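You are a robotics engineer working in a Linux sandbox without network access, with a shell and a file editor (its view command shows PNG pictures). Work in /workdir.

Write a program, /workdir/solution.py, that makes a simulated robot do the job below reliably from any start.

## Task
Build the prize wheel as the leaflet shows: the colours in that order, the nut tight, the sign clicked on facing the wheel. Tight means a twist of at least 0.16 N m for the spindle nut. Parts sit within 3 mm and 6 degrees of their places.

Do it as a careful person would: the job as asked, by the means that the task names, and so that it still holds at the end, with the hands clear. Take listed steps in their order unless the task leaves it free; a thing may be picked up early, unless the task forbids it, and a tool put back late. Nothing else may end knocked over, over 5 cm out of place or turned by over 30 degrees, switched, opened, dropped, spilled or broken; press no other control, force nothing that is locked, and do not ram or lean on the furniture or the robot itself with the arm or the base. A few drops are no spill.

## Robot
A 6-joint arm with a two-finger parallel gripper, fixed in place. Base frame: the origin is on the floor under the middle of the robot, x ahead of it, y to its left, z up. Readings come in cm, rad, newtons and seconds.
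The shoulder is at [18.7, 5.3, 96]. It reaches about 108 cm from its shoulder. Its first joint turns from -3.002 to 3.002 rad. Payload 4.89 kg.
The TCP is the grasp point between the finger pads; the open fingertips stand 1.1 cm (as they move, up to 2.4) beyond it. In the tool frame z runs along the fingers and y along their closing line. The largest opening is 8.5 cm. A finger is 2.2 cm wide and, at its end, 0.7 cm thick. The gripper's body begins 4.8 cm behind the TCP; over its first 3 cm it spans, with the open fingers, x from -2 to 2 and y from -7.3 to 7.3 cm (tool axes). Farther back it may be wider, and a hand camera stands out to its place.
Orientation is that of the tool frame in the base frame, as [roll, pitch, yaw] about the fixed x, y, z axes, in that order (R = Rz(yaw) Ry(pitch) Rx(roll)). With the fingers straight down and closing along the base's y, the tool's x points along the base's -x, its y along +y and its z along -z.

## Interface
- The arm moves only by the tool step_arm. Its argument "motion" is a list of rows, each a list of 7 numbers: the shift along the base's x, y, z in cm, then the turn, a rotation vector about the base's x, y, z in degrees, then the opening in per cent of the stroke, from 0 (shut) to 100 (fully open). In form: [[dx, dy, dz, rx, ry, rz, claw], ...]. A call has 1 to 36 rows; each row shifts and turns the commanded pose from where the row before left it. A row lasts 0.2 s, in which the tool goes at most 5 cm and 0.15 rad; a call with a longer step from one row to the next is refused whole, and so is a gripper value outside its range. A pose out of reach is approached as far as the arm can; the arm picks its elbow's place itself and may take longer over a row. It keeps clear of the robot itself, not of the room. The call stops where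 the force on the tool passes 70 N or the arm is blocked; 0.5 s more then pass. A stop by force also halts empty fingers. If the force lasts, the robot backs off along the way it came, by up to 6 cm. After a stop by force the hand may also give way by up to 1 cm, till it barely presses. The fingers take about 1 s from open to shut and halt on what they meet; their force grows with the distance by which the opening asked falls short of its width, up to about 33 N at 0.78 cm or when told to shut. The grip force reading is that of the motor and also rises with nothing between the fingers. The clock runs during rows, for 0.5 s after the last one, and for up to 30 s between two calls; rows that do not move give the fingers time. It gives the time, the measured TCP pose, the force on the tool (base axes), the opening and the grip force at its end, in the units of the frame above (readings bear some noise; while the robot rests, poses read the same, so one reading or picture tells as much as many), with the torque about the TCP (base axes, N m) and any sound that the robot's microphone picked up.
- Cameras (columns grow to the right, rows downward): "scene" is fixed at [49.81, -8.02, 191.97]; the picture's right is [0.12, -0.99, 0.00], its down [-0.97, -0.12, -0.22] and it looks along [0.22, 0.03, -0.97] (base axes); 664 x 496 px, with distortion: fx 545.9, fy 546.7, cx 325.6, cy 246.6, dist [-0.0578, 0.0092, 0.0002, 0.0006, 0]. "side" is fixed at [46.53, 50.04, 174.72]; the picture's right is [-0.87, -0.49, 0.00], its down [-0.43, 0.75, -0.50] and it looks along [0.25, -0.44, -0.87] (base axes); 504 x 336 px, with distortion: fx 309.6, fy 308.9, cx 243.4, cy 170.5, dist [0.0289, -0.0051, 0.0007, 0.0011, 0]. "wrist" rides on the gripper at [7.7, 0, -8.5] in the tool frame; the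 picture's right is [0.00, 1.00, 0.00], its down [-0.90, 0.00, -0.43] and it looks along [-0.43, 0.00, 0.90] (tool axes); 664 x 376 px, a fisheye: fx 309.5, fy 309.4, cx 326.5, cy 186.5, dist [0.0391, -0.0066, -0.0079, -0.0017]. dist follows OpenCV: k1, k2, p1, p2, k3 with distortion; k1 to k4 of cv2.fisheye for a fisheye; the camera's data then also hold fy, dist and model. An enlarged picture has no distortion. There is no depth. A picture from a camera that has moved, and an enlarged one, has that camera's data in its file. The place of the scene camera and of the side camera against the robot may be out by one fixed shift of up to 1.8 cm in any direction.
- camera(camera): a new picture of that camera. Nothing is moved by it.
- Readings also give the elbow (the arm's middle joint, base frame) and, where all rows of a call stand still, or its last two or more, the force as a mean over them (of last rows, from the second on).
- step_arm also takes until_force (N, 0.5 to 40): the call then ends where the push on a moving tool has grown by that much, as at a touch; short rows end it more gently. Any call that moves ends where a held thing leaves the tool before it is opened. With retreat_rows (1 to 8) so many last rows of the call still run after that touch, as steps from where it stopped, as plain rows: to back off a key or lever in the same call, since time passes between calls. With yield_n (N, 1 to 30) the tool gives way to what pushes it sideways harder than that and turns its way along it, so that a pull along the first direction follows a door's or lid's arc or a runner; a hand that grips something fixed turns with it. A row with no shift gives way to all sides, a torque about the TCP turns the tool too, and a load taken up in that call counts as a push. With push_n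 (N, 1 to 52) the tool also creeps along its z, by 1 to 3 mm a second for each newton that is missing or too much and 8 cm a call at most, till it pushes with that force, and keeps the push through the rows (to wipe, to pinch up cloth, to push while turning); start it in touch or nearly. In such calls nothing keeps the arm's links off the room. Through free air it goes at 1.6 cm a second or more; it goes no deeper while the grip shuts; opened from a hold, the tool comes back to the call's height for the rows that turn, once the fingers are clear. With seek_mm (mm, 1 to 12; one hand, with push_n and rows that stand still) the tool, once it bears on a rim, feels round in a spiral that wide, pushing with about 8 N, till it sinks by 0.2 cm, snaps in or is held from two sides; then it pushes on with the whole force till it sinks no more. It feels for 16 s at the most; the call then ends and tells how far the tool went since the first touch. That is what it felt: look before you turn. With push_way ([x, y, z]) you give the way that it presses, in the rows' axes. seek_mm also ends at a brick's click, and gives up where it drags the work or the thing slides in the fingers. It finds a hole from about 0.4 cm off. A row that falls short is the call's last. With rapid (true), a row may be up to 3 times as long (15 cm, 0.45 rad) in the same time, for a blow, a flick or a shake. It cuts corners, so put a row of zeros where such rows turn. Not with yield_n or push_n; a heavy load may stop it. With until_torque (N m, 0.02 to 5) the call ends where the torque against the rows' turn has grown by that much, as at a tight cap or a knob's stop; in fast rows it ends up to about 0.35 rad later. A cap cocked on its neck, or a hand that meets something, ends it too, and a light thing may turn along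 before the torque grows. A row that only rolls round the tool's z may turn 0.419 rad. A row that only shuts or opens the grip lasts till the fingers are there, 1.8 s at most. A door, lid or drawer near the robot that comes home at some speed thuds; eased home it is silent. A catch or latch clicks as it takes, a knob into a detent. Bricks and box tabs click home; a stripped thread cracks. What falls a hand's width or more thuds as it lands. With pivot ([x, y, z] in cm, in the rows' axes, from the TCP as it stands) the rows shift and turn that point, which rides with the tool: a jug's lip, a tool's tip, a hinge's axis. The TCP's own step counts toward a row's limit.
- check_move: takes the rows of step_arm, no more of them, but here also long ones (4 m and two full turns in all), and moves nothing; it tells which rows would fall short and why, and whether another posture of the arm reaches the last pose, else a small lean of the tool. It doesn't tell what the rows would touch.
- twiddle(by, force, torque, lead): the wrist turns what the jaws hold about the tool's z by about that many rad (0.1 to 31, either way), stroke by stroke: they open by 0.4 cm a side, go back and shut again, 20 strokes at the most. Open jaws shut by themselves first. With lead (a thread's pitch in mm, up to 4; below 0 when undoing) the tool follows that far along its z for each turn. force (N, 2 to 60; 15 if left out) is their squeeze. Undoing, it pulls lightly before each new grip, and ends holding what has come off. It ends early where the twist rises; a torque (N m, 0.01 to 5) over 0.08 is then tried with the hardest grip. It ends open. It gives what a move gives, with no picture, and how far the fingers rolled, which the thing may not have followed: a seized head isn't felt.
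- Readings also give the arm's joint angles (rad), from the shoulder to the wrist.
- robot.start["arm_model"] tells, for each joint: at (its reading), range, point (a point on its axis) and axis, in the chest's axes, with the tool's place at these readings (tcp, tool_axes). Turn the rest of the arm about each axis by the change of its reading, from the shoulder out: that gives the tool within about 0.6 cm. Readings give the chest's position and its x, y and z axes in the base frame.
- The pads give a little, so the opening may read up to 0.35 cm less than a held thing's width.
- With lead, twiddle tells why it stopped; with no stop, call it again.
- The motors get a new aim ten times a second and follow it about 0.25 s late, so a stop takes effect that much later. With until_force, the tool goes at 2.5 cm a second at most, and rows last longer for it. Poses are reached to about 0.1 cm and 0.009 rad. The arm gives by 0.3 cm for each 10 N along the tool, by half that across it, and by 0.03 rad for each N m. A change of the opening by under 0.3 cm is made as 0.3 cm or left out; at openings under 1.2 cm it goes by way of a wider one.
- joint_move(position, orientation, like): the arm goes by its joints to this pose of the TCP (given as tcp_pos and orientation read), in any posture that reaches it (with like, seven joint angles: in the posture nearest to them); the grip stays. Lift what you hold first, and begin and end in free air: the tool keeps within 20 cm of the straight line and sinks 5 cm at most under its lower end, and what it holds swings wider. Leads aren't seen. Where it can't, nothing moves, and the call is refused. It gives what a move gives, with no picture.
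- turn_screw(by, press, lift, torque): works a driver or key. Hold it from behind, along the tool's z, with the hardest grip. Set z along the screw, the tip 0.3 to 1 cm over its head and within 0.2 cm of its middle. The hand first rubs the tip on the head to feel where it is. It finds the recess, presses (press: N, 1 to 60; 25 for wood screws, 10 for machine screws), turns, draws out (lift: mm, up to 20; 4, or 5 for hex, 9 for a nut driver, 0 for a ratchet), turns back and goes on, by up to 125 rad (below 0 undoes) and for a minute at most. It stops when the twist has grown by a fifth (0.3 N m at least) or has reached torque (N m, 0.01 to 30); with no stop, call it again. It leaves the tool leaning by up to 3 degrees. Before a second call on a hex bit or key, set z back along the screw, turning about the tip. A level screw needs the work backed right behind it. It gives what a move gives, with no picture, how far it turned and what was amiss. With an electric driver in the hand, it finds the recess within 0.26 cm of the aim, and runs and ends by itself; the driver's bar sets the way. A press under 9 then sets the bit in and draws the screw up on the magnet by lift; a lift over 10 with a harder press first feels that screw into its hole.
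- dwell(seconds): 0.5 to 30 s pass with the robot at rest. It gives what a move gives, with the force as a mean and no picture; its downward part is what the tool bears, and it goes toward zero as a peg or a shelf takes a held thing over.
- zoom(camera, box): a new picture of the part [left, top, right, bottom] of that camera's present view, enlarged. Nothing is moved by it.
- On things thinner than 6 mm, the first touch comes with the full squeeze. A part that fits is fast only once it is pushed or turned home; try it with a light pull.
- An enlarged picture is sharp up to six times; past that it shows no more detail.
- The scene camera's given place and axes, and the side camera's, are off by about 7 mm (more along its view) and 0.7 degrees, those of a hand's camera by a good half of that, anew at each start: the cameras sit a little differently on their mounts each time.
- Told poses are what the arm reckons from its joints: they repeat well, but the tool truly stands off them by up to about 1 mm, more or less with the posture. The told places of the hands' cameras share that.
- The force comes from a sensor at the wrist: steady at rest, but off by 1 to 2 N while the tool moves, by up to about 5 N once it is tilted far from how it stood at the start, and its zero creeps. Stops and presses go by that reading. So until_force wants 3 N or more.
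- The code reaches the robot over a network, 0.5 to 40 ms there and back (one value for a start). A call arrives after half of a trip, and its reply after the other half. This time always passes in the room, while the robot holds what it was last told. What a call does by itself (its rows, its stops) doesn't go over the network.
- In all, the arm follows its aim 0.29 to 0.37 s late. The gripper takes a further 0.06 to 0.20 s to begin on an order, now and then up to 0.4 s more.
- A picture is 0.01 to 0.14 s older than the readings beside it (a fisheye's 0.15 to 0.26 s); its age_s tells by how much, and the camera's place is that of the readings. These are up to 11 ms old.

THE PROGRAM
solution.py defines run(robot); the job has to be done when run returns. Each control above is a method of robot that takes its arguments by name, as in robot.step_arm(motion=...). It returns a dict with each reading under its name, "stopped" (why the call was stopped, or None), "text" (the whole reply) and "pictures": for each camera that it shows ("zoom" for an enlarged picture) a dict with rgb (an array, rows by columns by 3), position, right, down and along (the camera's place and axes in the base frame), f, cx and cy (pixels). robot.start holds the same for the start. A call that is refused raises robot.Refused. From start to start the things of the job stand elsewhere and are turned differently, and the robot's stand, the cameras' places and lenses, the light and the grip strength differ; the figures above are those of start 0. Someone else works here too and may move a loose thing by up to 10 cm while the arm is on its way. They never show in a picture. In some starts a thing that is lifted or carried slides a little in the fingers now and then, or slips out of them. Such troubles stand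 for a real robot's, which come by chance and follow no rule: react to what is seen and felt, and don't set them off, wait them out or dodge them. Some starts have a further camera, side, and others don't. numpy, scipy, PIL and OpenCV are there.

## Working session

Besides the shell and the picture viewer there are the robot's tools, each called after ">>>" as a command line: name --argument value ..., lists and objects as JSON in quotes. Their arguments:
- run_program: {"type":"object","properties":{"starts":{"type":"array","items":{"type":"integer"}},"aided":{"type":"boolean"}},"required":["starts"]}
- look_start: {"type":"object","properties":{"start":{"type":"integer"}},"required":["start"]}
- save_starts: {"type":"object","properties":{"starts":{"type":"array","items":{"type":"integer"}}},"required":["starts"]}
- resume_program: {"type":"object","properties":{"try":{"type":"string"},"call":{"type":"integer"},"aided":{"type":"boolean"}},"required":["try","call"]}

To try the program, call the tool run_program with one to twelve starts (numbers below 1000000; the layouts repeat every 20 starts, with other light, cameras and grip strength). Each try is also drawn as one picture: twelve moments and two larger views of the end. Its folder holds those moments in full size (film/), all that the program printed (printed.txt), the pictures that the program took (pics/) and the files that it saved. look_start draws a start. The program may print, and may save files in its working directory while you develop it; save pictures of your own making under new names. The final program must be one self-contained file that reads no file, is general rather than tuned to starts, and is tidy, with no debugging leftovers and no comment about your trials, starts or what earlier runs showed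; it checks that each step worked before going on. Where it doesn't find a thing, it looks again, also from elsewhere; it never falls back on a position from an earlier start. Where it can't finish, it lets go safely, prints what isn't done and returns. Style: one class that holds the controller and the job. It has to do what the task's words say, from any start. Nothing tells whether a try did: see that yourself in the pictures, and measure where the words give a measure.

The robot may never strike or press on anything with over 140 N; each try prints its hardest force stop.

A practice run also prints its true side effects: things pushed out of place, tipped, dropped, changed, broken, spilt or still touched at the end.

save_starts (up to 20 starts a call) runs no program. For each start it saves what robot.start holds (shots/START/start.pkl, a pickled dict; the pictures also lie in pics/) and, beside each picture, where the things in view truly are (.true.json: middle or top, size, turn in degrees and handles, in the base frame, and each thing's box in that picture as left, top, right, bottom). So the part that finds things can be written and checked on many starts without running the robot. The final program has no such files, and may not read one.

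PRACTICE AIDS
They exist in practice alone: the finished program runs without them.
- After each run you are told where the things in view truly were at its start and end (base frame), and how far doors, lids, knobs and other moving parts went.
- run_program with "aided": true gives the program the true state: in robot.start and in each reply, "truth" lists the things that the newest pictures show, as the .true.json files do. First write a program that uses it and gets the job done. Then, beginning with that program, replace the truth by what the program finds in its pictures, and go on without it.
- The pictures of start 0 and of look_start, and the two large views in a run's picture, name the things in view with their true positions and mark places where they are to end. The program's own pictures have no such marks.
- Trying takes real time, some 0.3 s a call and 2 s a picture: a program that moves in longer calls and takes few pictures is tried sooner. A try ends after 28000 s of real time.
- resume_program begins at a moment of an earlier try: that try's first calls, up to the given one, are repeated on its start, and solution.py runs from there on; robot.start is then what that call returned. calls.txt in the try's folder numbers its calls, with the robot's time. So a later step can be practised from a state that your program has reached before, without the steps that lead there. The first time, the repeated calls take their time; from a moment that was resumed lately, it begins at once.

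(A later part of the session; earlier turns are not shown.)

```bash
cd /workdir && ls && wc -l src/*.py && cat mk.sh rs.sh dev.py && cat src/10_geometry.py src/20_models.py
```

```text
base.py
collect.py
core.py
dev.py
e1.py
e2.py
e3.py
geo.py
mk.sh
mont.py
off.py
pics
rs.sh
runs
shots
solution.py
src
start0
t1.py
t2.py
t3.py
t4.py
t5.py
t6.py
t7.py
t8.py
v
vis.py
  189 src/10_geometry.py
  154 src/20_models.py
  253 src/30_vision.py
  250 src/40_arm.py
  189 src/50_find.py
  102 src/60_handle.py
 1137 total
#!/bin/bash
# mk.sh [extra files...] : builds solution.py from src (+ dev files)
cd /workdir
python3 - "$@" <<'PY'
import sys,glob
parts=[open(f).read().strip('\n') for f in sorted(glob.glob('src/*.py'))]
out=''
for f,p in zip(sorted(glob.glob('src/*.py')),parts):
    out+=('' if not out else '\n\n' if p.startswith('    ') else '\n\n\n')+p
out+='\n'
open('core.py','w').write(out)
for f in sys.argv[1:]: out+='\n\n'+open(f).read()
open('solution.py','w').write(out)
PY
python3 -c "import ast;ast.parse(open('solution.py').read())" && wc -l solution.py
#!/bin/bash
# rs.sh runs/NNN_startK CALL exp.py
cd /workdir
python3 -c "
import base64,sys
print('STATE=%r;CALL=%d'%(base64.b64encode(open('$1/state%03d.pkl'%int('$2'),'rb').read()),int('$2')))" > /tmp/state.py
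./mk.sh /tmp/state.py dev.py $3
import pickle, time
TN={'prize wheel foot':'foot','spinning wheel':'wheel','bearing collar':'collar','hub cover':'cover','spindle nut':'nut','pointer post':'post','pointer arrow':'arrow','prize wheel sign':'sign',**{c+' prize wedge':c for c in WEDGES}}
np.set_printoptions(precision=2,suppress=True,linewidth=200)
class Spy:
    def __init__(s,r): s.r=r; s.start=r.start; s.Refused=r.Refused; s.n=0; s.truth={}; s.see(r.start); s.last=r.start
    def see(s,rep):
        for t in rep.get('truth') or []:
            if t['name'] in TN: s.truth[TN[t['name']]]=t
    def __getattr__(s,k):
        def call(**a):
            rep=getattr(s.r,k)(**a); s.n+=1; s.see(rep)
            if k not in('zoom','camera','check_move'):
                o={x:y for x,y in a.items() if x!='motion'}
                if (o and o!={'until_force':6}) or rep['stopped']:
                    print('   #%d'%s.n,k,o,'rows',len(a.get('motion',[])),'STOP' if rep['stopped'] else '','p',np.array(rep['tcp_pos']),'f',np.array(rep['ft_force']),'t',np.array(rep['torque']),'gap',rep['finger_gap'],'|',' '.join(l for l in rep['text'].split('\n') if not l.startswith(STD)).replace('the force on the tool changed by as much as was asked; the commanded pose now lies on the row\'s line, as far along as the tool got','force')[:300])
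            return rep
        return call
STD=('clock','tcp_pos','orientation','ft_force','torque','finger_','joint','elbow','chest','truth')
class Dev(PrizeWheelBuilder):
    def err(s,name):
        t=s.robot.truth.get(name)
        if not t or name not in s.poses: return ''
        return 'err %s tilt %.1f/%d'%(s.middle(name)-t['centre'],tilt(s.where(name)),t['tilt'])
    def shot(s,tag,name,view):
        im=np.clip(view['image'],0,255).astype(np.uint8).copy()
        if name in s.poses:
            for x,y in project(view,seen_edges(s.model(name),s.where(name),view,s.occluders(name))[0]): cv2.circle(im,(int(round(x)),int(round(y))),1,(255,0,255),-1)
        cv2.imwrite('d%03d_%s_%s.jpg'%(s.robot.n,tag,name.replace(' ','')),im[...,::-1])
    def refit(s,name,views,freedom,blur=0.15):
        before=s.where(name); sup=fit(s.model(name),before,views,freedom,blur,s.occluders(name))[1]
        ok=super().refit(name,views,freedom,blur); s.shot('refit',name,views[-1])
        if len(views)<3 or not ok or sup[-1]<.7: print('  #%d refit'%s.robot.n,name,ok,sup,'moved',s.middle(name)-apply(before,shape_of(name)['middle']),np.degrees(turn_between(before,s.where(name))),s.err(name))
        return ok
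    def recognise(s,name,view,spot,half):
        ok=super().recognise(name,view,spot,half)
        if not ok or half>2.5: print('  #%d recognise'%s.robot.n,name,ok,spot,half,s.err(name)); s.shot('rec',name,view)
        return ok
    def locate(s,name):
        v=super().locate(name); t=s.robot.truth.get(name)
        if t and np.linalg.norm(s.middle(name)-t['centre'])>.25: print('  #%d located'%s.robot.n,name,s.middle(name),s.err(name))
        return v
    def plan(s,name,goals):
        t0=time.time(); g,goal=super().plan(name,goals)
        if g[0]>.8: print('  plan',name,'price %.2f width %.2f tool tilt %.0f -> %.0f  %.1fs'%(g[0],g[2],angle(-(s.where(name)@g[1])[:3,2],Z),angle(-(goal@g[1])[:3,2],Z),time.time()-t0))
        return g,goal
    def survey(s):
        super().survey(); print('#%d survey table %.2f'%(s.robot.n,s.table),s.order)
        for n in s.robot.truth:
            if n not in s.poses: print('   missing',n)
            elif np.linalg.norm(s.middle(n)-s.robot.truth[n]['centre'])>1.2: print('   ',n,s.err(n))
    def dump(s):
        s.lenses={k:dict(v,rgb=v['rgb'].shape) for k,v in s.robot.start['pictures'].items()}; s.last={k:v for k,v in s.reading.items() if k not in('pictures','truth')}
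        pickle.dump({k:v for k,v in s.__dict__.items() if k not in('robot','reading')},open('state%03d.pkl'%s.robot.n,'wb'))
    def move(s,poses,pace=4.5,rest=2,**o):
        r=super().move(poses,pace,rest,**o); d=s.aim[:3,3]-s.tool()[:3,3]; a=np.degrees(turn_between(s.tool(),s.aim))
        if rest>=2 and (np.linalg.norm(d)>.12 or np.linalg.norm(a)>.6): print('     #%d aim-tool'%s.robot.n,d,a,len(poses))
        return r
def begin(robot):
    spy=Spy(robot)
    if 'STATE' not in globals(): return Dev(spy)
    import base64
    st=pickle.loads(base64.b64decode(STATE)); b=Dev.__new__(Dev); b.__dict__.update(st)
    b.robot=spy; spy.n=CALL; spy.start=dict(robot.start,pictures={k:dict(v,rgb=np.zeros(v['rgb'],np.uint8)) for k,v in st['lenses'].items()})
    if 'tcp_pos' not in robot.start: b.reading=st['last']
    else: b.reading=robot.start
    return b
"""Builds the prize wheel that the leaflet shows.

Every part has a 3-D model whose edges are fitted to pictures. A part is found, gripped, measured
again in the fingers, put in its place under force control and then checked by camera.
Lengths are in cm, and poses are 4 x 4 matrices in the base frame unless their name says otherwise.
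"""
import itertools

import cv2
import numpy as np
from scipy.optimize import least_squares, linear_sum_assignment
from scipy.spatial.transform import Rotation

X, Y, Z = np.eye(3)
FINGERS_DOWN = np.diag([-1.0, 1.0, -1.0, 1.0])


# ---------------------------------------------------------------- poses and solids

def frame(place=(0, 0, 0), turn=(0, 0, 0)):
    pose = np.eye(4)
    pose[:3, :3] = cv2.Rodrigues(np.array(turn, float))[0]
    pose[:3, 3] = place
    return pose


def turned(axis, degrees):
    return frame(turn=np.radians(degrees) * axis)


def inverse(pose):
    result = np.eye(4)
    result[:3, :3] = pose[:3, :3].T
    result[:3, 3] = -pose[:3, :3].T @ pose[:3, 3]
    return result


def apply(pose, points):
    return np.asarray(points, float) @ pose[:3, :3].T + pose[:3, 3]


def shifted(pose, by):
    return frame(by) @ pose


def unit(vectors):
    return vectors / np.maximum(np.linalg.norm(vectors, axis=-1, keepdims=True), 1e-12)


def turn_between(first, second):
    """Rotation vector, in base axes, that takes the first pose's axes to the second's."""
    return Rotation.from_matrix(second[:3, :3] @ first[:3, :3].T).as_rotvec()


def angle(first, second):
    return np.degrees(np.arccos(np.clip(first @ second, -1, 1)))


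def tilt(pose):
    return angle(pose[:3, 2], Z)


def heading(vector):
    return np.degrees(np.arctan2(vector[1], vector[0]))


def wrapped(degrees, period=360.0):
    return (degrees + period / 2) % period - period / 2


def nudged(pose, step, pivot):
    """The pose shifted by step[:3] and turned by step[3:] about the pivot."""
    return frame(pivot + step[:3], step[3:]) @ frame(-pivot) @ pose


def aligned(pose, direction, pivot):
    """The pose turned about the pivot, the shortest way, till its z axis has the direction."""
    turn = unit(np.cross(pose[:3, 2], direction)) * np.radians(angle(pose[:3, 2], direction))
    return nudged(pose, np.r_[0, 0, 0, turn], pivot)


def circle(radius, sides=40, at=(0, 0)):
    a = np.arange(sides) * 2 * np.pi / sides
    return np.c_[np.cos(a), np.sin(a)] * radius + at


def rectangle(width, length, at=(0, 0)):
    return np.array([[-width, -length], [width, -length], [width, length], [-width, length]]) / 2 + at


def arc(radius, start, end, count):
    a = np.radians(np.linspace(start, end, count))
    return radius * np.c_[np.cos(a), np.sin(a)]


def prism(outline, low, high, step, rims=(0, 1), sides=True, solid=True, pose=np.eye(4)):
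    """A convex prism: samples of its edges, and its faces as planes.

    An edge sample is a row of place, direction and the normals of the two faces that meet there;
    the normals are zero where the edge is sharp, and so shows from every side.
    """
    corners = np.asarray(outline, float)
    spans = np.roll(corners, -1, 0) - corners
    ends = np.r_[0, np.cumsum(np.linalg.norm(spans, axis=1))]
    along = np.c_[unit(spans), np.zeros(len(spans))]
    normals = np.cross(along, Z)
    count = max(12, int(ends[-1] / step))
    run = (np.arange(count) + 0.5) / count * ends[-1]
    side = np.searchsorted(ends, run) - 1
    rim = corners[side] + along[side, :2] * (run - ends[side])[:, None]
    rows = [np.c_[rim, np.full(count, (low, high)[k]), along[side], np.zeros((count, 6))] for k in rims]
    if sides:
        count = max(1, int((high - low) / step))
        for k, corner in enumerate(corners):
            faces = np.r_[normals[k - 1], normals[k]] * (normals[k - 1] @ normals[k] > 0.85)
            rows += [np.r_[corner, low + (j + 0.5) / count * (high - low), Z, faces][None] for j in range(count)]
    hull = np.vstack([np.c_[corners, np.full(len(corners), z)] for z in (low, high)])
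    planes = np.vstack([np.c_[normals, (normals[:, :2] * corners).sum(1)], [0, 0, 1, high], [0, 0, -1, -low]])
    middle = (hull.min(0) + hull.max(0)) / 2
    solids = [(planes, middle, np.linalg.norm(hull - middle, axis=1).max(), hull)] if solid else []
    return placed({'edges': np.vstack(rows + [np.zeros((0, 12))]), 'solids': solids}, pose)


def line(outline, height, step, pose=np.eye(4)):
    """The edge samples of a flat, closed line such as the rim of a hole."""
    return prism(outline, height, height, step, rims=(1,), sides=False, solid=False, pose=pose)


def placed_solids(solids, pose):
    result = []
    for planes, middle, radius, hull in solids:
        normals = planes[:, :3] @ pose[:3, :3].T
        result.append((np.c_[normals, planes[:, 3] + normals @ pose[:3, 3]], apply(pose, middle), radius,
                       apply(pose, hull)))
    return result


def placed(shape, pose):
    edges = (shape['edges'].reshape(-1, 3) @ pose[:3, :3].T).reshape(-1, 12)
    edges[:, :3] += pose[:3, 3]
    return {'edges': edges, 'solids': placed_solids(shape['solids'], pose)}


def joined(*pieces, **traits):
    solids = [solid for piece in pieces for solid in piece['solids']]
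    hull = np.vstack([solid[3] for solid in solids])
    middle = (hull.min(0) + hull.max(0)) / 2
    return dict(edges=np.vstack([piece['edges'] for piece in pieces]), solids=solids, hull=hull, middle=middle,
                radius=np.linalg.norm(hull - middle, axis=1).max(), **traits)


def distances(points, solids, within):
    """How far each point is from the nearest solid (a lower bound); 'within' where it is farther."""
    result = np.full(len(points), float(within))
    if solids:
        middles, radii = np.array([s[1] for s in solids]), np.array([s[2] for s in solids])
        rough = np.linalg.norm(points[:, None] - middles, axis=2) - radii
        for k in np.flatnonzero((rough < within).any(0)):
            planes = solids[k][0]
            result = np.minimum(result, np.maximum((points @ planes[:, :3].T - planes[:, 3]).max(1), rough[:, k]))
    return result


def ray_misses(points, eye, middles):
    """How far the lines of sight from the eye to the points pass from each of the middles."""
    rays, offsets = points - eye, middles - eye
    lengths = np.linalg.norm(rays, axis=1, keepdims=True)
    along = rays / lengths @ offsets.T
    near = np.clip(along, 0, lengths)
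    return np.sqrt(np.maximum((offsets ** 2).sum(1) - 2 * along * near + near ** 2, 0))


def hidden(points, eye, solids, balls=None):
    """Which points lie behind one of the solids or balls, seen from the eye."""
    result = np.zeros(len(points), bool)
    if balls is not None:
        result |= (ray_misses(points, eye, balls[:, :3]) < balls[:, 3] + 0.12).any(1)
    if solids:
        near = ray_misses(points, eye, np.array([s[1] for s in solids])) < [s[2] for s in solids]
        for k in np.flatnonzero(near.any(0)):
            planes, rows = solids[k][0], np.flatnonzero(near[:, k] & ~result)
            height = points[rows] @ planes[:, :3].T - planes[:, 3] + 0.03
            drop = height - (planes[:, :3] @ eye - planes[:, 3] + 0.03)
            crossing = height / np.where(np.abs(drop) < 1e-9, 1e-9, drop)
            enters = np.where(drop > -1e-9, crossing, 0).max(1, initial=0)
            result[rows] = enters < np.where(drop <= -1e-9, crossing, 1).min(1, initial=1)
    return result


# ---------------------------------------------------------------- the kit and the hand

# Each part's own frame stands as it does in the finished wheel: z up, y from the spindle to the post.
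# rests: the turns in which a part can lie. period: the turn about z after which it looks the same.
# spots: points on its surface that show its colour.
UPRIGHT = np.eye(4)
RIM = joined(prism(circle(10.0, 96), 0, 1.12, 0.5, rims=(), sides=False), line(circle(10.0, 96), 1.17, 0.4),
             line(circle(9.58, 96), 1.17, 0.5))
SHAPES = {
    'foot': joined(
        prism(np.vstack([arc(8.36, 136.3, 403.7, 50), [[1.96, 14.15], [-1.96, 14.15]]]), 0, 1.25, 0.4, sides=False),
        prism(circle(0.59, 24), 1.25, 6.42, 0.15), prism(circle(0.4, 24), 6.6, 7.7, 0.1, rims=()),
        line(circle(0.29), 7.82, 0.15), prism(rectangle(2.78, 2.78, (0, 12.34)), 1.25, 3.22, 0.2),
        line(rectangle(1.65, 1.65, (0, 12.34)), 3.22, 0.2),
        rests=[UPRIGHT], period=360, sure=0.42, spots=np.c_[circle(5.0, 12), np.full(12, 1.25)]),
    'wheel': joined(
        RIM, prism(circle(1.6), 1.12, 2.97, 0.2, rims=(1,)), line(circle(0.61), 2.97, 0.15),
        *[line(rectangle(0.24, 7.6, (0, 5.6)), 1.12, 0.5, turned(Z, 22.5 + 45 * k)) for k in range(8)],
        rests=[UPRIGHT], period=45, spots=np.c_[circle(6.0, 8), np.full(8, 1.13)]),
    'collar': joined(
        prism(circle(1.594), 0, 1.6, 0.1), line(circle(0.63), 0, 0.1), line(circle(0.63), 1.6, 0.1),
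        rests=[UPRIGHT, turned(X, 90)], period=0,
        spots=np.vstack([np.c_[circle(r, 12), np.full(12, z)] for r, z in ((1.1, 0), (1.6, 0.8), (1.1, 1.6))])),
    'cover': joined(
        prism(circle(2.494, 64), 0, 2.0, 0.14), line(circle(0.63), 2.0, 0.08),
        rests=[UPRIGHT, turned(X, 90)], period=0,
        spots=np.vstack([np.c_[circle(r, 12), np.full(12, z)] for r, z in ((2.5, 1.0), (1.6, 2.0))])),
    'nut': joined(
        prism(circle(1.402, 12), 0.4, 1.5, 0.08), prism(circle(0.8, 24), 0, 0.4, 0.08, rims=(0,)),
        line(circle(0.43), 0, 0.08), line(circle(0.43), 1.5, 0.08),
        rests=[UPRIGHT, turned(X, 90) @ turned(Z, 15)], period=30,
        spots=np.vstack([np.c_[circle(r, 12), np.full(12, z)] for r, z in ((1.1, 0.4), (1.4, 0.95), (0.9, 1.5))])),
    'post': joined(
        prism(rectangle(1.555, 1.555), 0, 5.97, 0.15), prism(rectangle(0.957, 0.957), 5.97, 8.55, 0.1),
        rests=[UPRIGHT, turned(X, 90)], period=90,
        spots=np.vstack([np.c_[circle(0.79, 4), np.full(4, z)] for z in (2.5, 4.0, 5.5)] + [8.55 * Z])),
    'arrow': joined(
        prism(rectangle(2.42, 2.42), 0, 1.17, 0.12), line(rectangle(1.05, 1.05), 1.17, 0.1),
        prism([[0, -5.145], [1.197, -1.21], [-1.197, -1.21]], 0, 1.15, 0.12),
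        rests=[UPRIGHT], period=360,
        spots=np.array([[x, y, z] for x, y in ((-0.85, 0), (0.85, 0), (0, 0.85), (0, -1.8), (0, -2.6), (0, -3.4))
                        for z in (0, 1.17)])),
    'sign': joined(
        prism(rectangle(2.42, 2.42), 0.02, 1.97, 0.15), prism(rectangle(6.945, 0.555), 2.0, 5.95, 0.15),
        rests=[UPRIGHT, turned(X, 103), turned(X, 125)], period=180,
        spots=np.array([[x, y, z] for x in (-2.9, 2.9) for y, z in ((-0.28, 2.5), (0.28, 2.5), (0, 5.95))]
                       + [[x, y, z] for x in (-0.6, 0.6) for y, z in ((-1.21, 1), (1.21, 1), (-0.8, 1.97), (0.8, 1.97))])),
    'wedge': joined(
        prism(np.vstack([[[-0.553, 1.85], [0.553, 1.85]], arc(9.38, 68.7, 111.3, 12)]), 0, 0.79, 0.15),
        prism(circle(0.594, 24, (0, 7.81)), 0.79, 2.63, 0.15, rims=(0,)), line(circle(0.44, 24, (0, 7.81)), 2.77, 0.15),
        rests=[UPRIGHT], period=360,
        spots=np.array([[x * side, y, z] for x, y in ((0.3, 2.6), (0.5, 3.4), (0.3, 4.2), (2.2, 7.6), (2.5, 8.3),
                                                      (1.6, 8.5)) for side in (-1, 1) for z in (0, 0.79)])),
    'board': joined(prism(rectangle(29.8, 23.85), 0, 0.9, 0.5, rims=(1,), sides=False),
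                    rests=[UPRIGHT], period=180, yaws=range(-90, 90, 3),
                    spots=np.array([[x, y, 0.9] for x in np.linspace(-13.5, 13.5, 6) for y in (-10.7, 10.7)])),
    'leaflet': joined(
        prism(rectangle(41.6, 30.0, (0, 15.0)), -0.3, 0, 0.8, rims=(1,), sides=False),
        *[line(rectangle(9.9, 8.6, (x, y)), 0, 1.2) for x in (-15.0, -4.97, 5.07, 15.1) for y in (5.1, 13.85, 22.6)],
        line(circle(2.84, at=(15.2, 3.96)), 0, 0.3),
        rests=[turned(X, 60.75)], period=360, yaws=range(-126, -53, 3),
        spots=np.array([[x, y, 0] for x in (-19.2, -9.2, 0.9, 10.9) for y in (1.5, 10.3, 19.0)])),
}
POST_HOLDER, SIGN_PEG = np.array([-8.5, -9.75, 0.9]), np.array([13.25, 8.4, 0.9])
RACK = (prism(rectangle(2.75, 2.75, POST_HOLDER[:2]), 0.9, 2.45, 1)['solids']
        + prism(circle(0.5, 8, SIGN_PEG[:2]), 0.9, 2.3, 1)['solids'])
LEAFLET_PROP = prism([[-0.5, 30.0], [-0.5, 0.0], [26.0, 14.6]], -21, 21, 9, pose=turned(Y, 90))['solids']
COLOUR_DISC = np.array([15.2, 3.96, 0])

WEDGES = ('red', 'orange', 'yellow', 'green', 'blue', 'pink', 'white', 'black')
TILES = list(itertools.product((48, 72, 96), range(-60, 61, 24)))
LEAFLET_TILES = list(itertools.product(range(76, 120, 12), range(-36, 37, 12)))
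BOARDS = ('wheel board', 'wedge board')
STROKE = 8.5

# Colours in the terms of tone(), then the spreads of hue and of lightness; metal mirrors what is near it.
TONES = {
    'red': (0.30, 0.155, -0.6, 0.035, 0.4), 'orange': (0.26, 0.26, -0.43, 0.035, 0.4),
    'yellow': (0.075, 0.275, -0.17, 0.035, 0.4), 'green': (-0.21, 0.065, -0.74, 0.04, 0.4),
    'blue': (-0.08, -0.26, -0.57, 0.04, 0.4), 'pink': (0.155, 0.015, -0.16, 0.035, 0.4),
    'white': (0.01, 0.015, 0.1, 0.03, 0.3), 'black': (0, -0.01, -1.1, 0.03, 0.3),
    'foot': (0, -0.01, -1.0, 0.03, 0.3), 'wheel': (0, 0, 0, 0.03, 0.3), 'nut': (0, 0, -1.15, 0.03, 0.4),
    'collar': (0.105, 0.29, -0.45, 0.04, 0.7), 'cover': (0, 0.01, -0.3, 0.06, 1.5),
    'post': (0.02, 0.04, -0.3, 0.05, 0.7), 'arrow': (0.34, 0.18, -0.65, 0.04, 0.4),
    'sign': (0.085, 0.32, -0.33, 0.04, 0.6), 'board': (0.07, 0.125, -0.26, 0.04, 0.4),
    'leaflet': (0.01, 0.02, -0.12, 0.04, 0.5),
}


def kind(name):
    return 'wedge' if name in WEDGES else name.split()[-1]


def shape_of(name):
    return SHAPES[kind(name)]


def fingertip(gap):
    """How far the fingertips stand beyond the TCP at this opening."""
    return float(np.interp(gap, (0, 2.1, 3.46, 5.13, 6.84, 8.5), (2.42, 2.39, 2.29, 2.05, 1.69, 1.1)))


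def hand_balls(gap):
    """The hand as balls (x, y, z, radius) in the tool frame."""
    tip, half = fingertip(gap), gap / 2
    balls = [(x, side * (half + 0.35), tip - back, 0.35) for back in np.arange(0.35, 3.7, 0.55)
             for x in (-0.75, -0.25, 0.25, 0.75) for side in (-1, 1)]
    for side in (-1, 1):
        balls += [(x, side * (half + out), tip - back, radius) for x in (-0.45, 0.45)
                  for out, back, radius in ((0.6, 1.9, 0.55), (0.8, 2.7, 0.7), (1.1, 3.6, 0.9), (1.4, 4.7, 1.2))]
        balls += [(0, side * (half + 1.5), tip - 6.0, 1.7), (0, side * (half / 2 + 3.0), -6.4, 2.1),
                  (0, side * 4.8, -8.6, 2.4), (0, side * 2.0, -6.9, 2.2)]
    balls += [(x, side * (half + out), tip, 0) for x in (-1.1, 1.1) for out in (0, 0.7) for side in (-1, 1)]
    balls += [(0, 0, -9.5, 4.0), (0, 0, -14.0, 4.6), (0, 0, -19.0, 4.8)]
    return np.array(balls)


CAMERA_BALLS = np.array([(x, y, z, 2.0) for x, z in ((8.5, -9.6), (5.5, -11.0)) for y in (-2.6, 0, 2.6)])




def grips(point, width, depth, turns, swings=(0, 12, 24, 36, 48, 58), rises=(0, 0.3), hold=UPRIGHT, price=0.0):
    """Ways to hold a part, as (price, tool pose in the part's frame, opening).

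    The fingers come down the z of 'hold', close along its y across the point and reach 'depth' past it;
    they are turned about that z and swung about the closing line.
    """
    return [(price + abs(swing) / 25 + 2 * rise + abs(roll) / 6,
             frame(point) @ hold @ turned(Z, turn) @ frame(rise * Z) @ turned(Y, swing) @ turned(X, roll) @ FINGERS_DOWN
             @ frame((depth - fingertip(width)) * Z), width)
            for turn in turns for swing in {*swings, *(-np.array(swings))} for rise in rises for roll in (0,)]


GRIPS = {
    'collar': grips((0, 0, 0.8), 3.2, 0.5, range(0, 360, 15)),
    'wheel': grips((0, 0, 2.2), 3.2, 0.8, range(0, 360, 15), swings=(0, 12, 24)),
    'wedge': [grip for turn in range(-180, 180, 15)
              for grip in grips((0, 7.81, 1.9), 1.19, 0.8, [90 + turn], price=abs(turn) / 200)],
    'cover': grips((0, 0, 1.0), 5.0, 0.6, range(0, 360, 15)),
    'nut': grips((0, 0, 0.95), 2.71, 0.55, range(15, 360, 30)),
    'post': grips((0, 0, 4.8), 1.56, 1.0, range(0, 360, 90), rises=(0,)),
    'arrow': grips((0, 0, 0.6), 2.42, 0.35, (90, 270)),
    'sign': (grips((0, 0, 4.6), 0.56, 1.0, (0, 180), swings=(0, 12, 24), rises=(0,))
             + grips((0, 0, 4.0), 6.95, 0.6, (90, 270), swings=range(0, 160, 10), rises=(0,), price=2)),
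}

# For each part: what carries it, its place there, how far it slides in, and the push that takes it home.
SEATS = {
    'collar': ('foot', (0, 0, 1.2), 6.6, 0), 'wheel': ('foot', (0, 0, 2.8), 5.0, 0),
    'wedge': ('wheel', (0, 0, 0.6), 0.6, 0), 'cover': ('foot', (0, 0, 4.4), 3.4, 0),
    'nut': ('foot', (0, 0, 6.6), 1.2, 0), 'post': ('foot', (0, 12.34, 1.2), 2.0, 25),
    'arrow': ('post', (0, 0, 6.0), 2.6, 12), 'sign': ('post', (0, 0, 7.2), 1.4, 30),
}
```

```bash
cd /workdir && cat src/30_vision.py
```

```text
# ---------------------------------------------------------------- pictures

def make_view(picture, camera, white, balls=None):
    """An enlarged picture with the camera's pose, the colour of the bare table and the hand in it."""
    return dict(image=cv2.GaussianBlur(picture['rgb'].astype(np.float32), (0, 0), 0.8), f=picture['f'],
                centre=np.array([picture['cx'], picture['cy']]), camera=camera, white=white, balls=balls)


def camera_pose(picture):
    pose = np.eye(4)
    axes = np.c_[picture['right'], picture['down'], picture['along']]
    pose[:3, :3], pose[:3, 3] = Rotation.from_matrix(axes).as_matrix(), picture['position']
    return pose


def project(view, points):
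    local = (points - view['camera'][:3, 3]) @ view['camera'][:3, :3]
    return local[..., :2] / np.maximum(local[..., 2:], 0.1) * view['f'] + view['centre']


def inside(view, pixels, margin=3):
    return ((pixels > margin) & (pixels < np.array(view['image'].shape[1::-1]) - 1 - margin)).all(-1)


def sample(image, pixels):
    pixels = pixels.astype(np.float32)
    return cv2.remap(image, pixels[..., 0], pixels[..., 1], cv2.INTER_LINEAR, borderMode=cv2.BORDER_REPLICATE)


def seen_edges(shape, pose, view, others=(), whole=False):
    """Places and directions of the edge samples that the view should show."""
    eye, edges = view['camera'][:3, 3], shape['edges']
    own_eye = apply(inverse(pose), eye)
    sight = own_eye - edges[:, :3]
    edges = edges[(sight * edges[:, 6:9]).sum(1) * (sight * edges[:, 9:]).sum(1) <= 0]
    edges = edges[~hidden(edges[:, :3], own_eye, shape['solids'])]
    points, directions = apply(pose, edges[:, :3]), edges[:, 3:6] @ pose[:3, :3].T
    if whole:
        return points, directions
    shown = inside(view, project(view, points)) & ~hidden(points, eye, others, view['balls'])
    return points[shown], directions[shown]


def steps_across(view, pixels, normals, reach):
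    """Offsets and strengths (0 to 1) of the four clearest steps of colour on each line."""
    offsets = np.arange(-reach - 2, reach + 3)
    lines = pixels[:, None] + offsets[:, None] * normals[:, None]
    sideways = normals[:, None, ::-1] * [1, -1]
    profile = np.mean([sample(view['image'], lines + k * sideways) for k in (-4, -2, 0, 2, 4)], 0) + 12
    slope = np.linalg.norm(profile[:, 2:] - profile[:, :-2], axis=2)
    contrast = slope[:, 1:-1] / np.linalg.norm(cv2.blur(profile, (5, 1))[:, 2:-2], axis=2)
    peaks = contrast * ((slope[:, 1:-1] >= slope[:, :-2]) & (slope[:, 1:-1] > slope[:, 2:]))
    best, rows = np.argsort(-peaks, axis=1)[:, :4], np.arange(len(pixels))[:, None]
    before, top, after = (slope[rows, best + k] for k in range(3))
    exact = np.clip(0.5 * (before - after) / np.minimum(before - 2 * top + after, -1e-6), -0.5, 0.5)
    return best - reach + exact, np.clip((peaks[rows, best] - 0.012) / 0.05, 0, 1)


def measure_edges(shape, pose, view, others, pivot, blur):
    """For each edge sample in view: how a step of the pose moves it, and the picture's edges near it."""
    points, directions = seen_edges(shape, pose, view, others)
    if len(points) < 8:
        return None
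    pixels = project(view, points)
    normals = unit(project(view, points + 0.01 * directions) - pixels)[:, ::-1] * [1, -1]
    axes = view['camera'][:3, :3]
    scales = view['f'] / ((points - view['camera'][:3, 3]) @ axes[:, 2])
    slant = -(normals * (pixels - view['centre'])).sum(1) / view['f']
    gradient = np.c_[normals, slant] @ axes.T * scales[:, None]
    scale = np.median(scales)
    width = max(blur * scale, 0.8)
    offsets, strengths = steps_across(view, pixels, normals, int(2.5 * width) + 3)
    return np.c_[gradient, np.cross(points - pivot, gradient)], offsets, strengths, width, scale


def fit(shape, pose, views, freedom, blur=0.2, others=()):
    """Fits a shape's edges to the views, from a pose about twice 'blur' off at most.

    freedom: how far the pose may be off sideways, in height (cm), in tilt and in turn (degrees).
    Returns the pose, the share of its edges that each view confirms, and the fit's information matrix.
    """
    side, height, lean, turn = freedom
    prior = np.diag(np.r_[side, side, height, np.radians([lean, lean, turn])] ** -2.0)
    total, information = np.zeros(6), prior
    for blur in np.geomspace(blur, 0.02, 2 + int(2.2 * np.log(blur / 0.02))):
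        pivot = apply(pose, shape['middle'])
        measured = [measure_edges(shape, pose, view, others, pivot, blur) for view in views]
        step = np.zeros(6)
        for _ in range(6):
            information, pull = prior.copy(), -prior @ total
            for jacobian, offsets, strengths, width, scale in filter(None, measured):
                weights = strengths * np.exp(-0.5 * ((offsets - (jacobian @ step)[:, None]) / width) ** 2)
                weights /= (weights.sum(1, keepdims=True) + 0.15) * ((0.04 * scale) ** 2 + width ** 2)
                information += jacobian.T @ (jacobian * weights.sum(1)[:, None])
                pull += jacobian.T @ (weights * offsets).sum(1)
            step = np.linalg.solve(information, pull)
        pose, total = nudged(pose, step, pivot), total + step
    support = np.zeros(len(views))
    for k, found in enumerate(measured):
        if found:
            jacobian, offsets, strengths, _, scale = found
            close = np.exp(-0.5 * ((offsets - (jacobian @ step)[:, None]) / max(0.035 * scale, 1.0)) ** 2)
            support[k] = (np.sqrt(strengths) * close).max(1).sum() / max(len(offsets), 40)
    return pose, support, information


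def tone(rgb, white):
    """Colour as red against green, yellow against blue, and lightness, all against the bare table."""
    red, green, blue = np.moveaxis((rgb + 4.0) / (white + 4.0), -1, 0)
    total = red + green + blue
    return np.stack([(red - green) / total, (red + green - 2 * blue) / total / 2, np.log(total / 3)], -1)


def unlikeness(name, rgb, white):
    """How unlike the named thing's colour these are, in squared spreads. Saturation counts for little."""
    *hue, lightness, hue_spread, spread = TONES[name.split()[-1]]
    tones, hue = tone(rgb, white), np.array(hue)
    strength = np.clip(tones[..., :2] @ hue / (hue @ hue + 1e-9), 0.7, 1.4)
    off = np.linalg.norm(tones[..., :2] - strength[..., None] * hue, axis=-1)
    return (off / hue_spread) ** 2 + ((tones[..., 2] - lightness) / spread) ** 2


def colour_at(view, points):
    """The median colour of the view at these points."""
    return np.median(sample(view['image'], project(view, points)[None])[0], axis=0)


def shown_spots(shape, pose, eye):
    """The shape's colour spots that can be seen from the eye, weighted by how squarely they face it."""
    spots, own_eye = shape['spots'], apply(inverse(pose), eye)
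    normals = unit(np.transpose([distances(spots + step, shape['solids'], 1) - distances(spots - step, shape['solids'], 1)
                                 for step in 0.05 * np.eye(3)]))
    weights = np.maximum((normals * unit(own_eye - spots)).sum(1), 0) ** 2 * ~hidden(spots, own_eye, shape['solids'])
    return apply(pose, spots), weights


def colour_match(name, pose, view, others=()):
    """From 0 to 1, how well the view shows the named thing's colour at this pose."""
    eye = view['camera'][:3, 3]
    spots, weights = shown_spots(shape_of(name), pose, eye)
    pixels = project(view, spots)
    weights = weights * (inside(view, pixels) & ~hidden(spots, eye, others, view['balls']))
    if weights.sum() < 0.1 or view['white'] is None:
        return 1.0
    off = unlikeness(name, sample(view['image'], pixels[None])[0], view['white'])
    return min(1.0, 1.15 * np.average(1 / (1 + (off / 7) ** 2), weights=weights))


def resting(shape, rest, spot, yaw):
    """The pose of a shape that lies in this rest with its middle above the spot."""
    pose = turned(Z, yaw) @ rest
    return shifted(pose, spot - np.r_[apply(pose, shape['middle'])[:2], apply(pose, shape['hull'])[:, 2].min()])


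def flattened(name, view, spot, cell, size):
    """The view laid onto a level grid round the spot, as edge directions and likeness of colour."""
    grid = np.arange(-size, size + 1) * cell
    ground = np.stack([*np.meshgrid(spot[0] + grid, spot[1] + grid), np.full((len(grid),) * 2, spot[2])], -1)
    pixels = project(view, ground)
    flat = sum(sample(view['image'], project(view, ground + 0.3 * cell * np.array([x, y, 0])))
               for x in (-1, 1) for y in (-1, 1)) / 4
    shown = inside(view, pixels)
    light = np.linalg.norm(cv2.blur(flat, (3, 3)) + 12, axis=2, keepdims=True)
    across, down = (cv2.Sobel(flat, -1, k, 1 - k, scale=0.25) / light for k in (1, 0))
    moments = [cv2.GaussianBlur(m.sum(2) * shown, (0, 0), 1.1)
               for m in (down ** 2 - across ** 2, -2 * across * down, down ** 2 + across ** 2)]
    colour = shown * (1.0 if view['white'] is None else np.exp(-unlikeness(name, flat, view['white']) / 4))
    return np.dstack([moments[0] / (moments[2] + 0.0012), moments[1] / (moments[2] + 0.0012), colour]).astype(np.float32)


def search(name, shape, view, spot, half):
    """Scored poses in which a shape may rest within 'half' of the spot: its outline is slid over the view."""
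    cell = float(np.clip(shape['radius'] / 24, 0.12, 0.4))
    size, border = int(half / cell), int(min(1.5 * shape['radius'] + 1, 34) / cell)
    centre = spot + (12.0 if name == 'leaflet' else 1.0) * Z
    field = flattened(name, view, centre, cell, size + border)
    if cv2.blur(field[..., 2], (7, 7))[border // 2:-border // 2, border // 2:-border // 2].max() < 0.35:
        return []
    eye, found = view['camera'][:3, 3], []
    for rest in shape['rests']:
        period = shape['period'] if abs(rest[2, 2]) > 0.99 else 360
        for yaw in shape.get('yaws', np.arange(0, max(period, 1), 7.5 if shape['radius'] > 4 else 15)):
            pose = resting(shape, rest, spot, yaw)
            points, directions = seen_edges(shape, pose, view, whole=True)
            spots, weights = shown_spots(shape, pose, eye)
            points, ahead, spots = [(eye + (p - eye) * (centre[2] - eye[2]) / (p[:, 2:] - eye[2]) - centre)[:, :2] / cell
                                    for p in (points, points + 0.01 * directions, spots)]
            along = unit(ahead - points)
            template = np.zeros((2 * border + 1, 2 * border + 1, 3), np.float32)
            layers = ((points, along[:, 0] ** 2 - along[:, 1] ** 2), (points, 2 * along.prod(1)),
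                      (spots, 0.4 * weights / (weights.mean() + 1e-6)))
            for k, (where, value) in enumerate(layers):
                columns, rows = np.clip(np.rint(where).astype(int) + border, 0, 2 * border).T
                np.add.at(template[..., k], (rows, columns), value / max(len(where), 1))
            scores = cv2.matchTemplate(field, template, cv2.TM_CCORR)
            for _ in range(2):
                _, score, _, at = cv2.minMaxLoc(scores)
                found.append((score, shifted(pose, np.r_[(np.array(at) - size) * cell, 0])))
                cv2.circle(scores, at, int(0.6 * shape['radius'] / cell), -1, -1)
    return found


def distinct(found, shape, count, degrees=25):
    """The best few of the scored poses that aren't near copies of a better one."""
    kept = []
    for entry in sorted(found, key=lambda entry: -entry[0]):
        middle = apply(entry[1], shape['middle'])
        if not any(np.linalg.norm(middle - apply(other[1], shape['middle'])) < max(1.0, 0.25 * shape['radius'])
                   and mismatch(shape, entry[1], other[1])[1] < degrees for other in kept):
            kept.append(entry)
            if len(kept) == count:
                break
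    return kept


def mismatch(shape, pose, goal):
    """How far a pose is from the goal in cm and in degrees, but for turns that leave the shape the same."""
    distance = np.linalg.norm(apply(pose, shape['middle']) - apply(goal, shape['middle']))
    lean = angle(pose[:3, 2], goal[:3, 2])
    if not shape['period']:
        return distance, lean
    turn = heading((inverse(goal) @ aligned(pose, goal[:3, 2], pose[:3, 3]))[:3, 0])
    return distance, max(lean, abs(wrapped(turn, shape['period'])))




def hand_eye(shape, pose, views):
    """Finds the wrist camera's error from several views of a shape; returns it and the shape's pose."""
    error = np.eye(4)
    for blur in (0.45, 0.1):
        fits = []
        for view in views:
            camera = view['camera'] @ error
            seen, support, information = fit(shape, pose, [dict(view, camera=camera)], (2, 2, 4, 6), blur)
            if support[0] > 0.45:
                spread = np.linalg.inv(information) + np.diag([0.02] * 3 + [0.001] * 3) ** 2
                fits.append((view['camera'], inverse(camera) @ seen, np.linalg.cholesky(np.linalg.inv(spread)).T))
        if len(fits) < 4:
            raise RuntimeError('the wrist camera could not be calibrated')

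        def residuals(values):
            lens, true = frame(values[:3], values[3:6]), nudged(pose, values[6:], pose[:3, 3])
            result = [values[:6] / [0.5, 0.5, 0.5, 0.01, 0.01, 0.01]]
            for camera, local, weight in fits:
                seen = camera @ lens @ local
                shift = apply(true, shape['middle']) - apply(seen, shape['middle'])
                result.append(weight @ np.r_[shift, turn_between(seen, true)])
            return np.concatenate(result)

        values = least_squares(residuals, np.zeros(12), loss='soft_l1', f_scale=2).x
        error, pose = frame(values[:3], values[3:6]), nudged(pose, values[6:], pose[:3, 3])
    return error, pose
```

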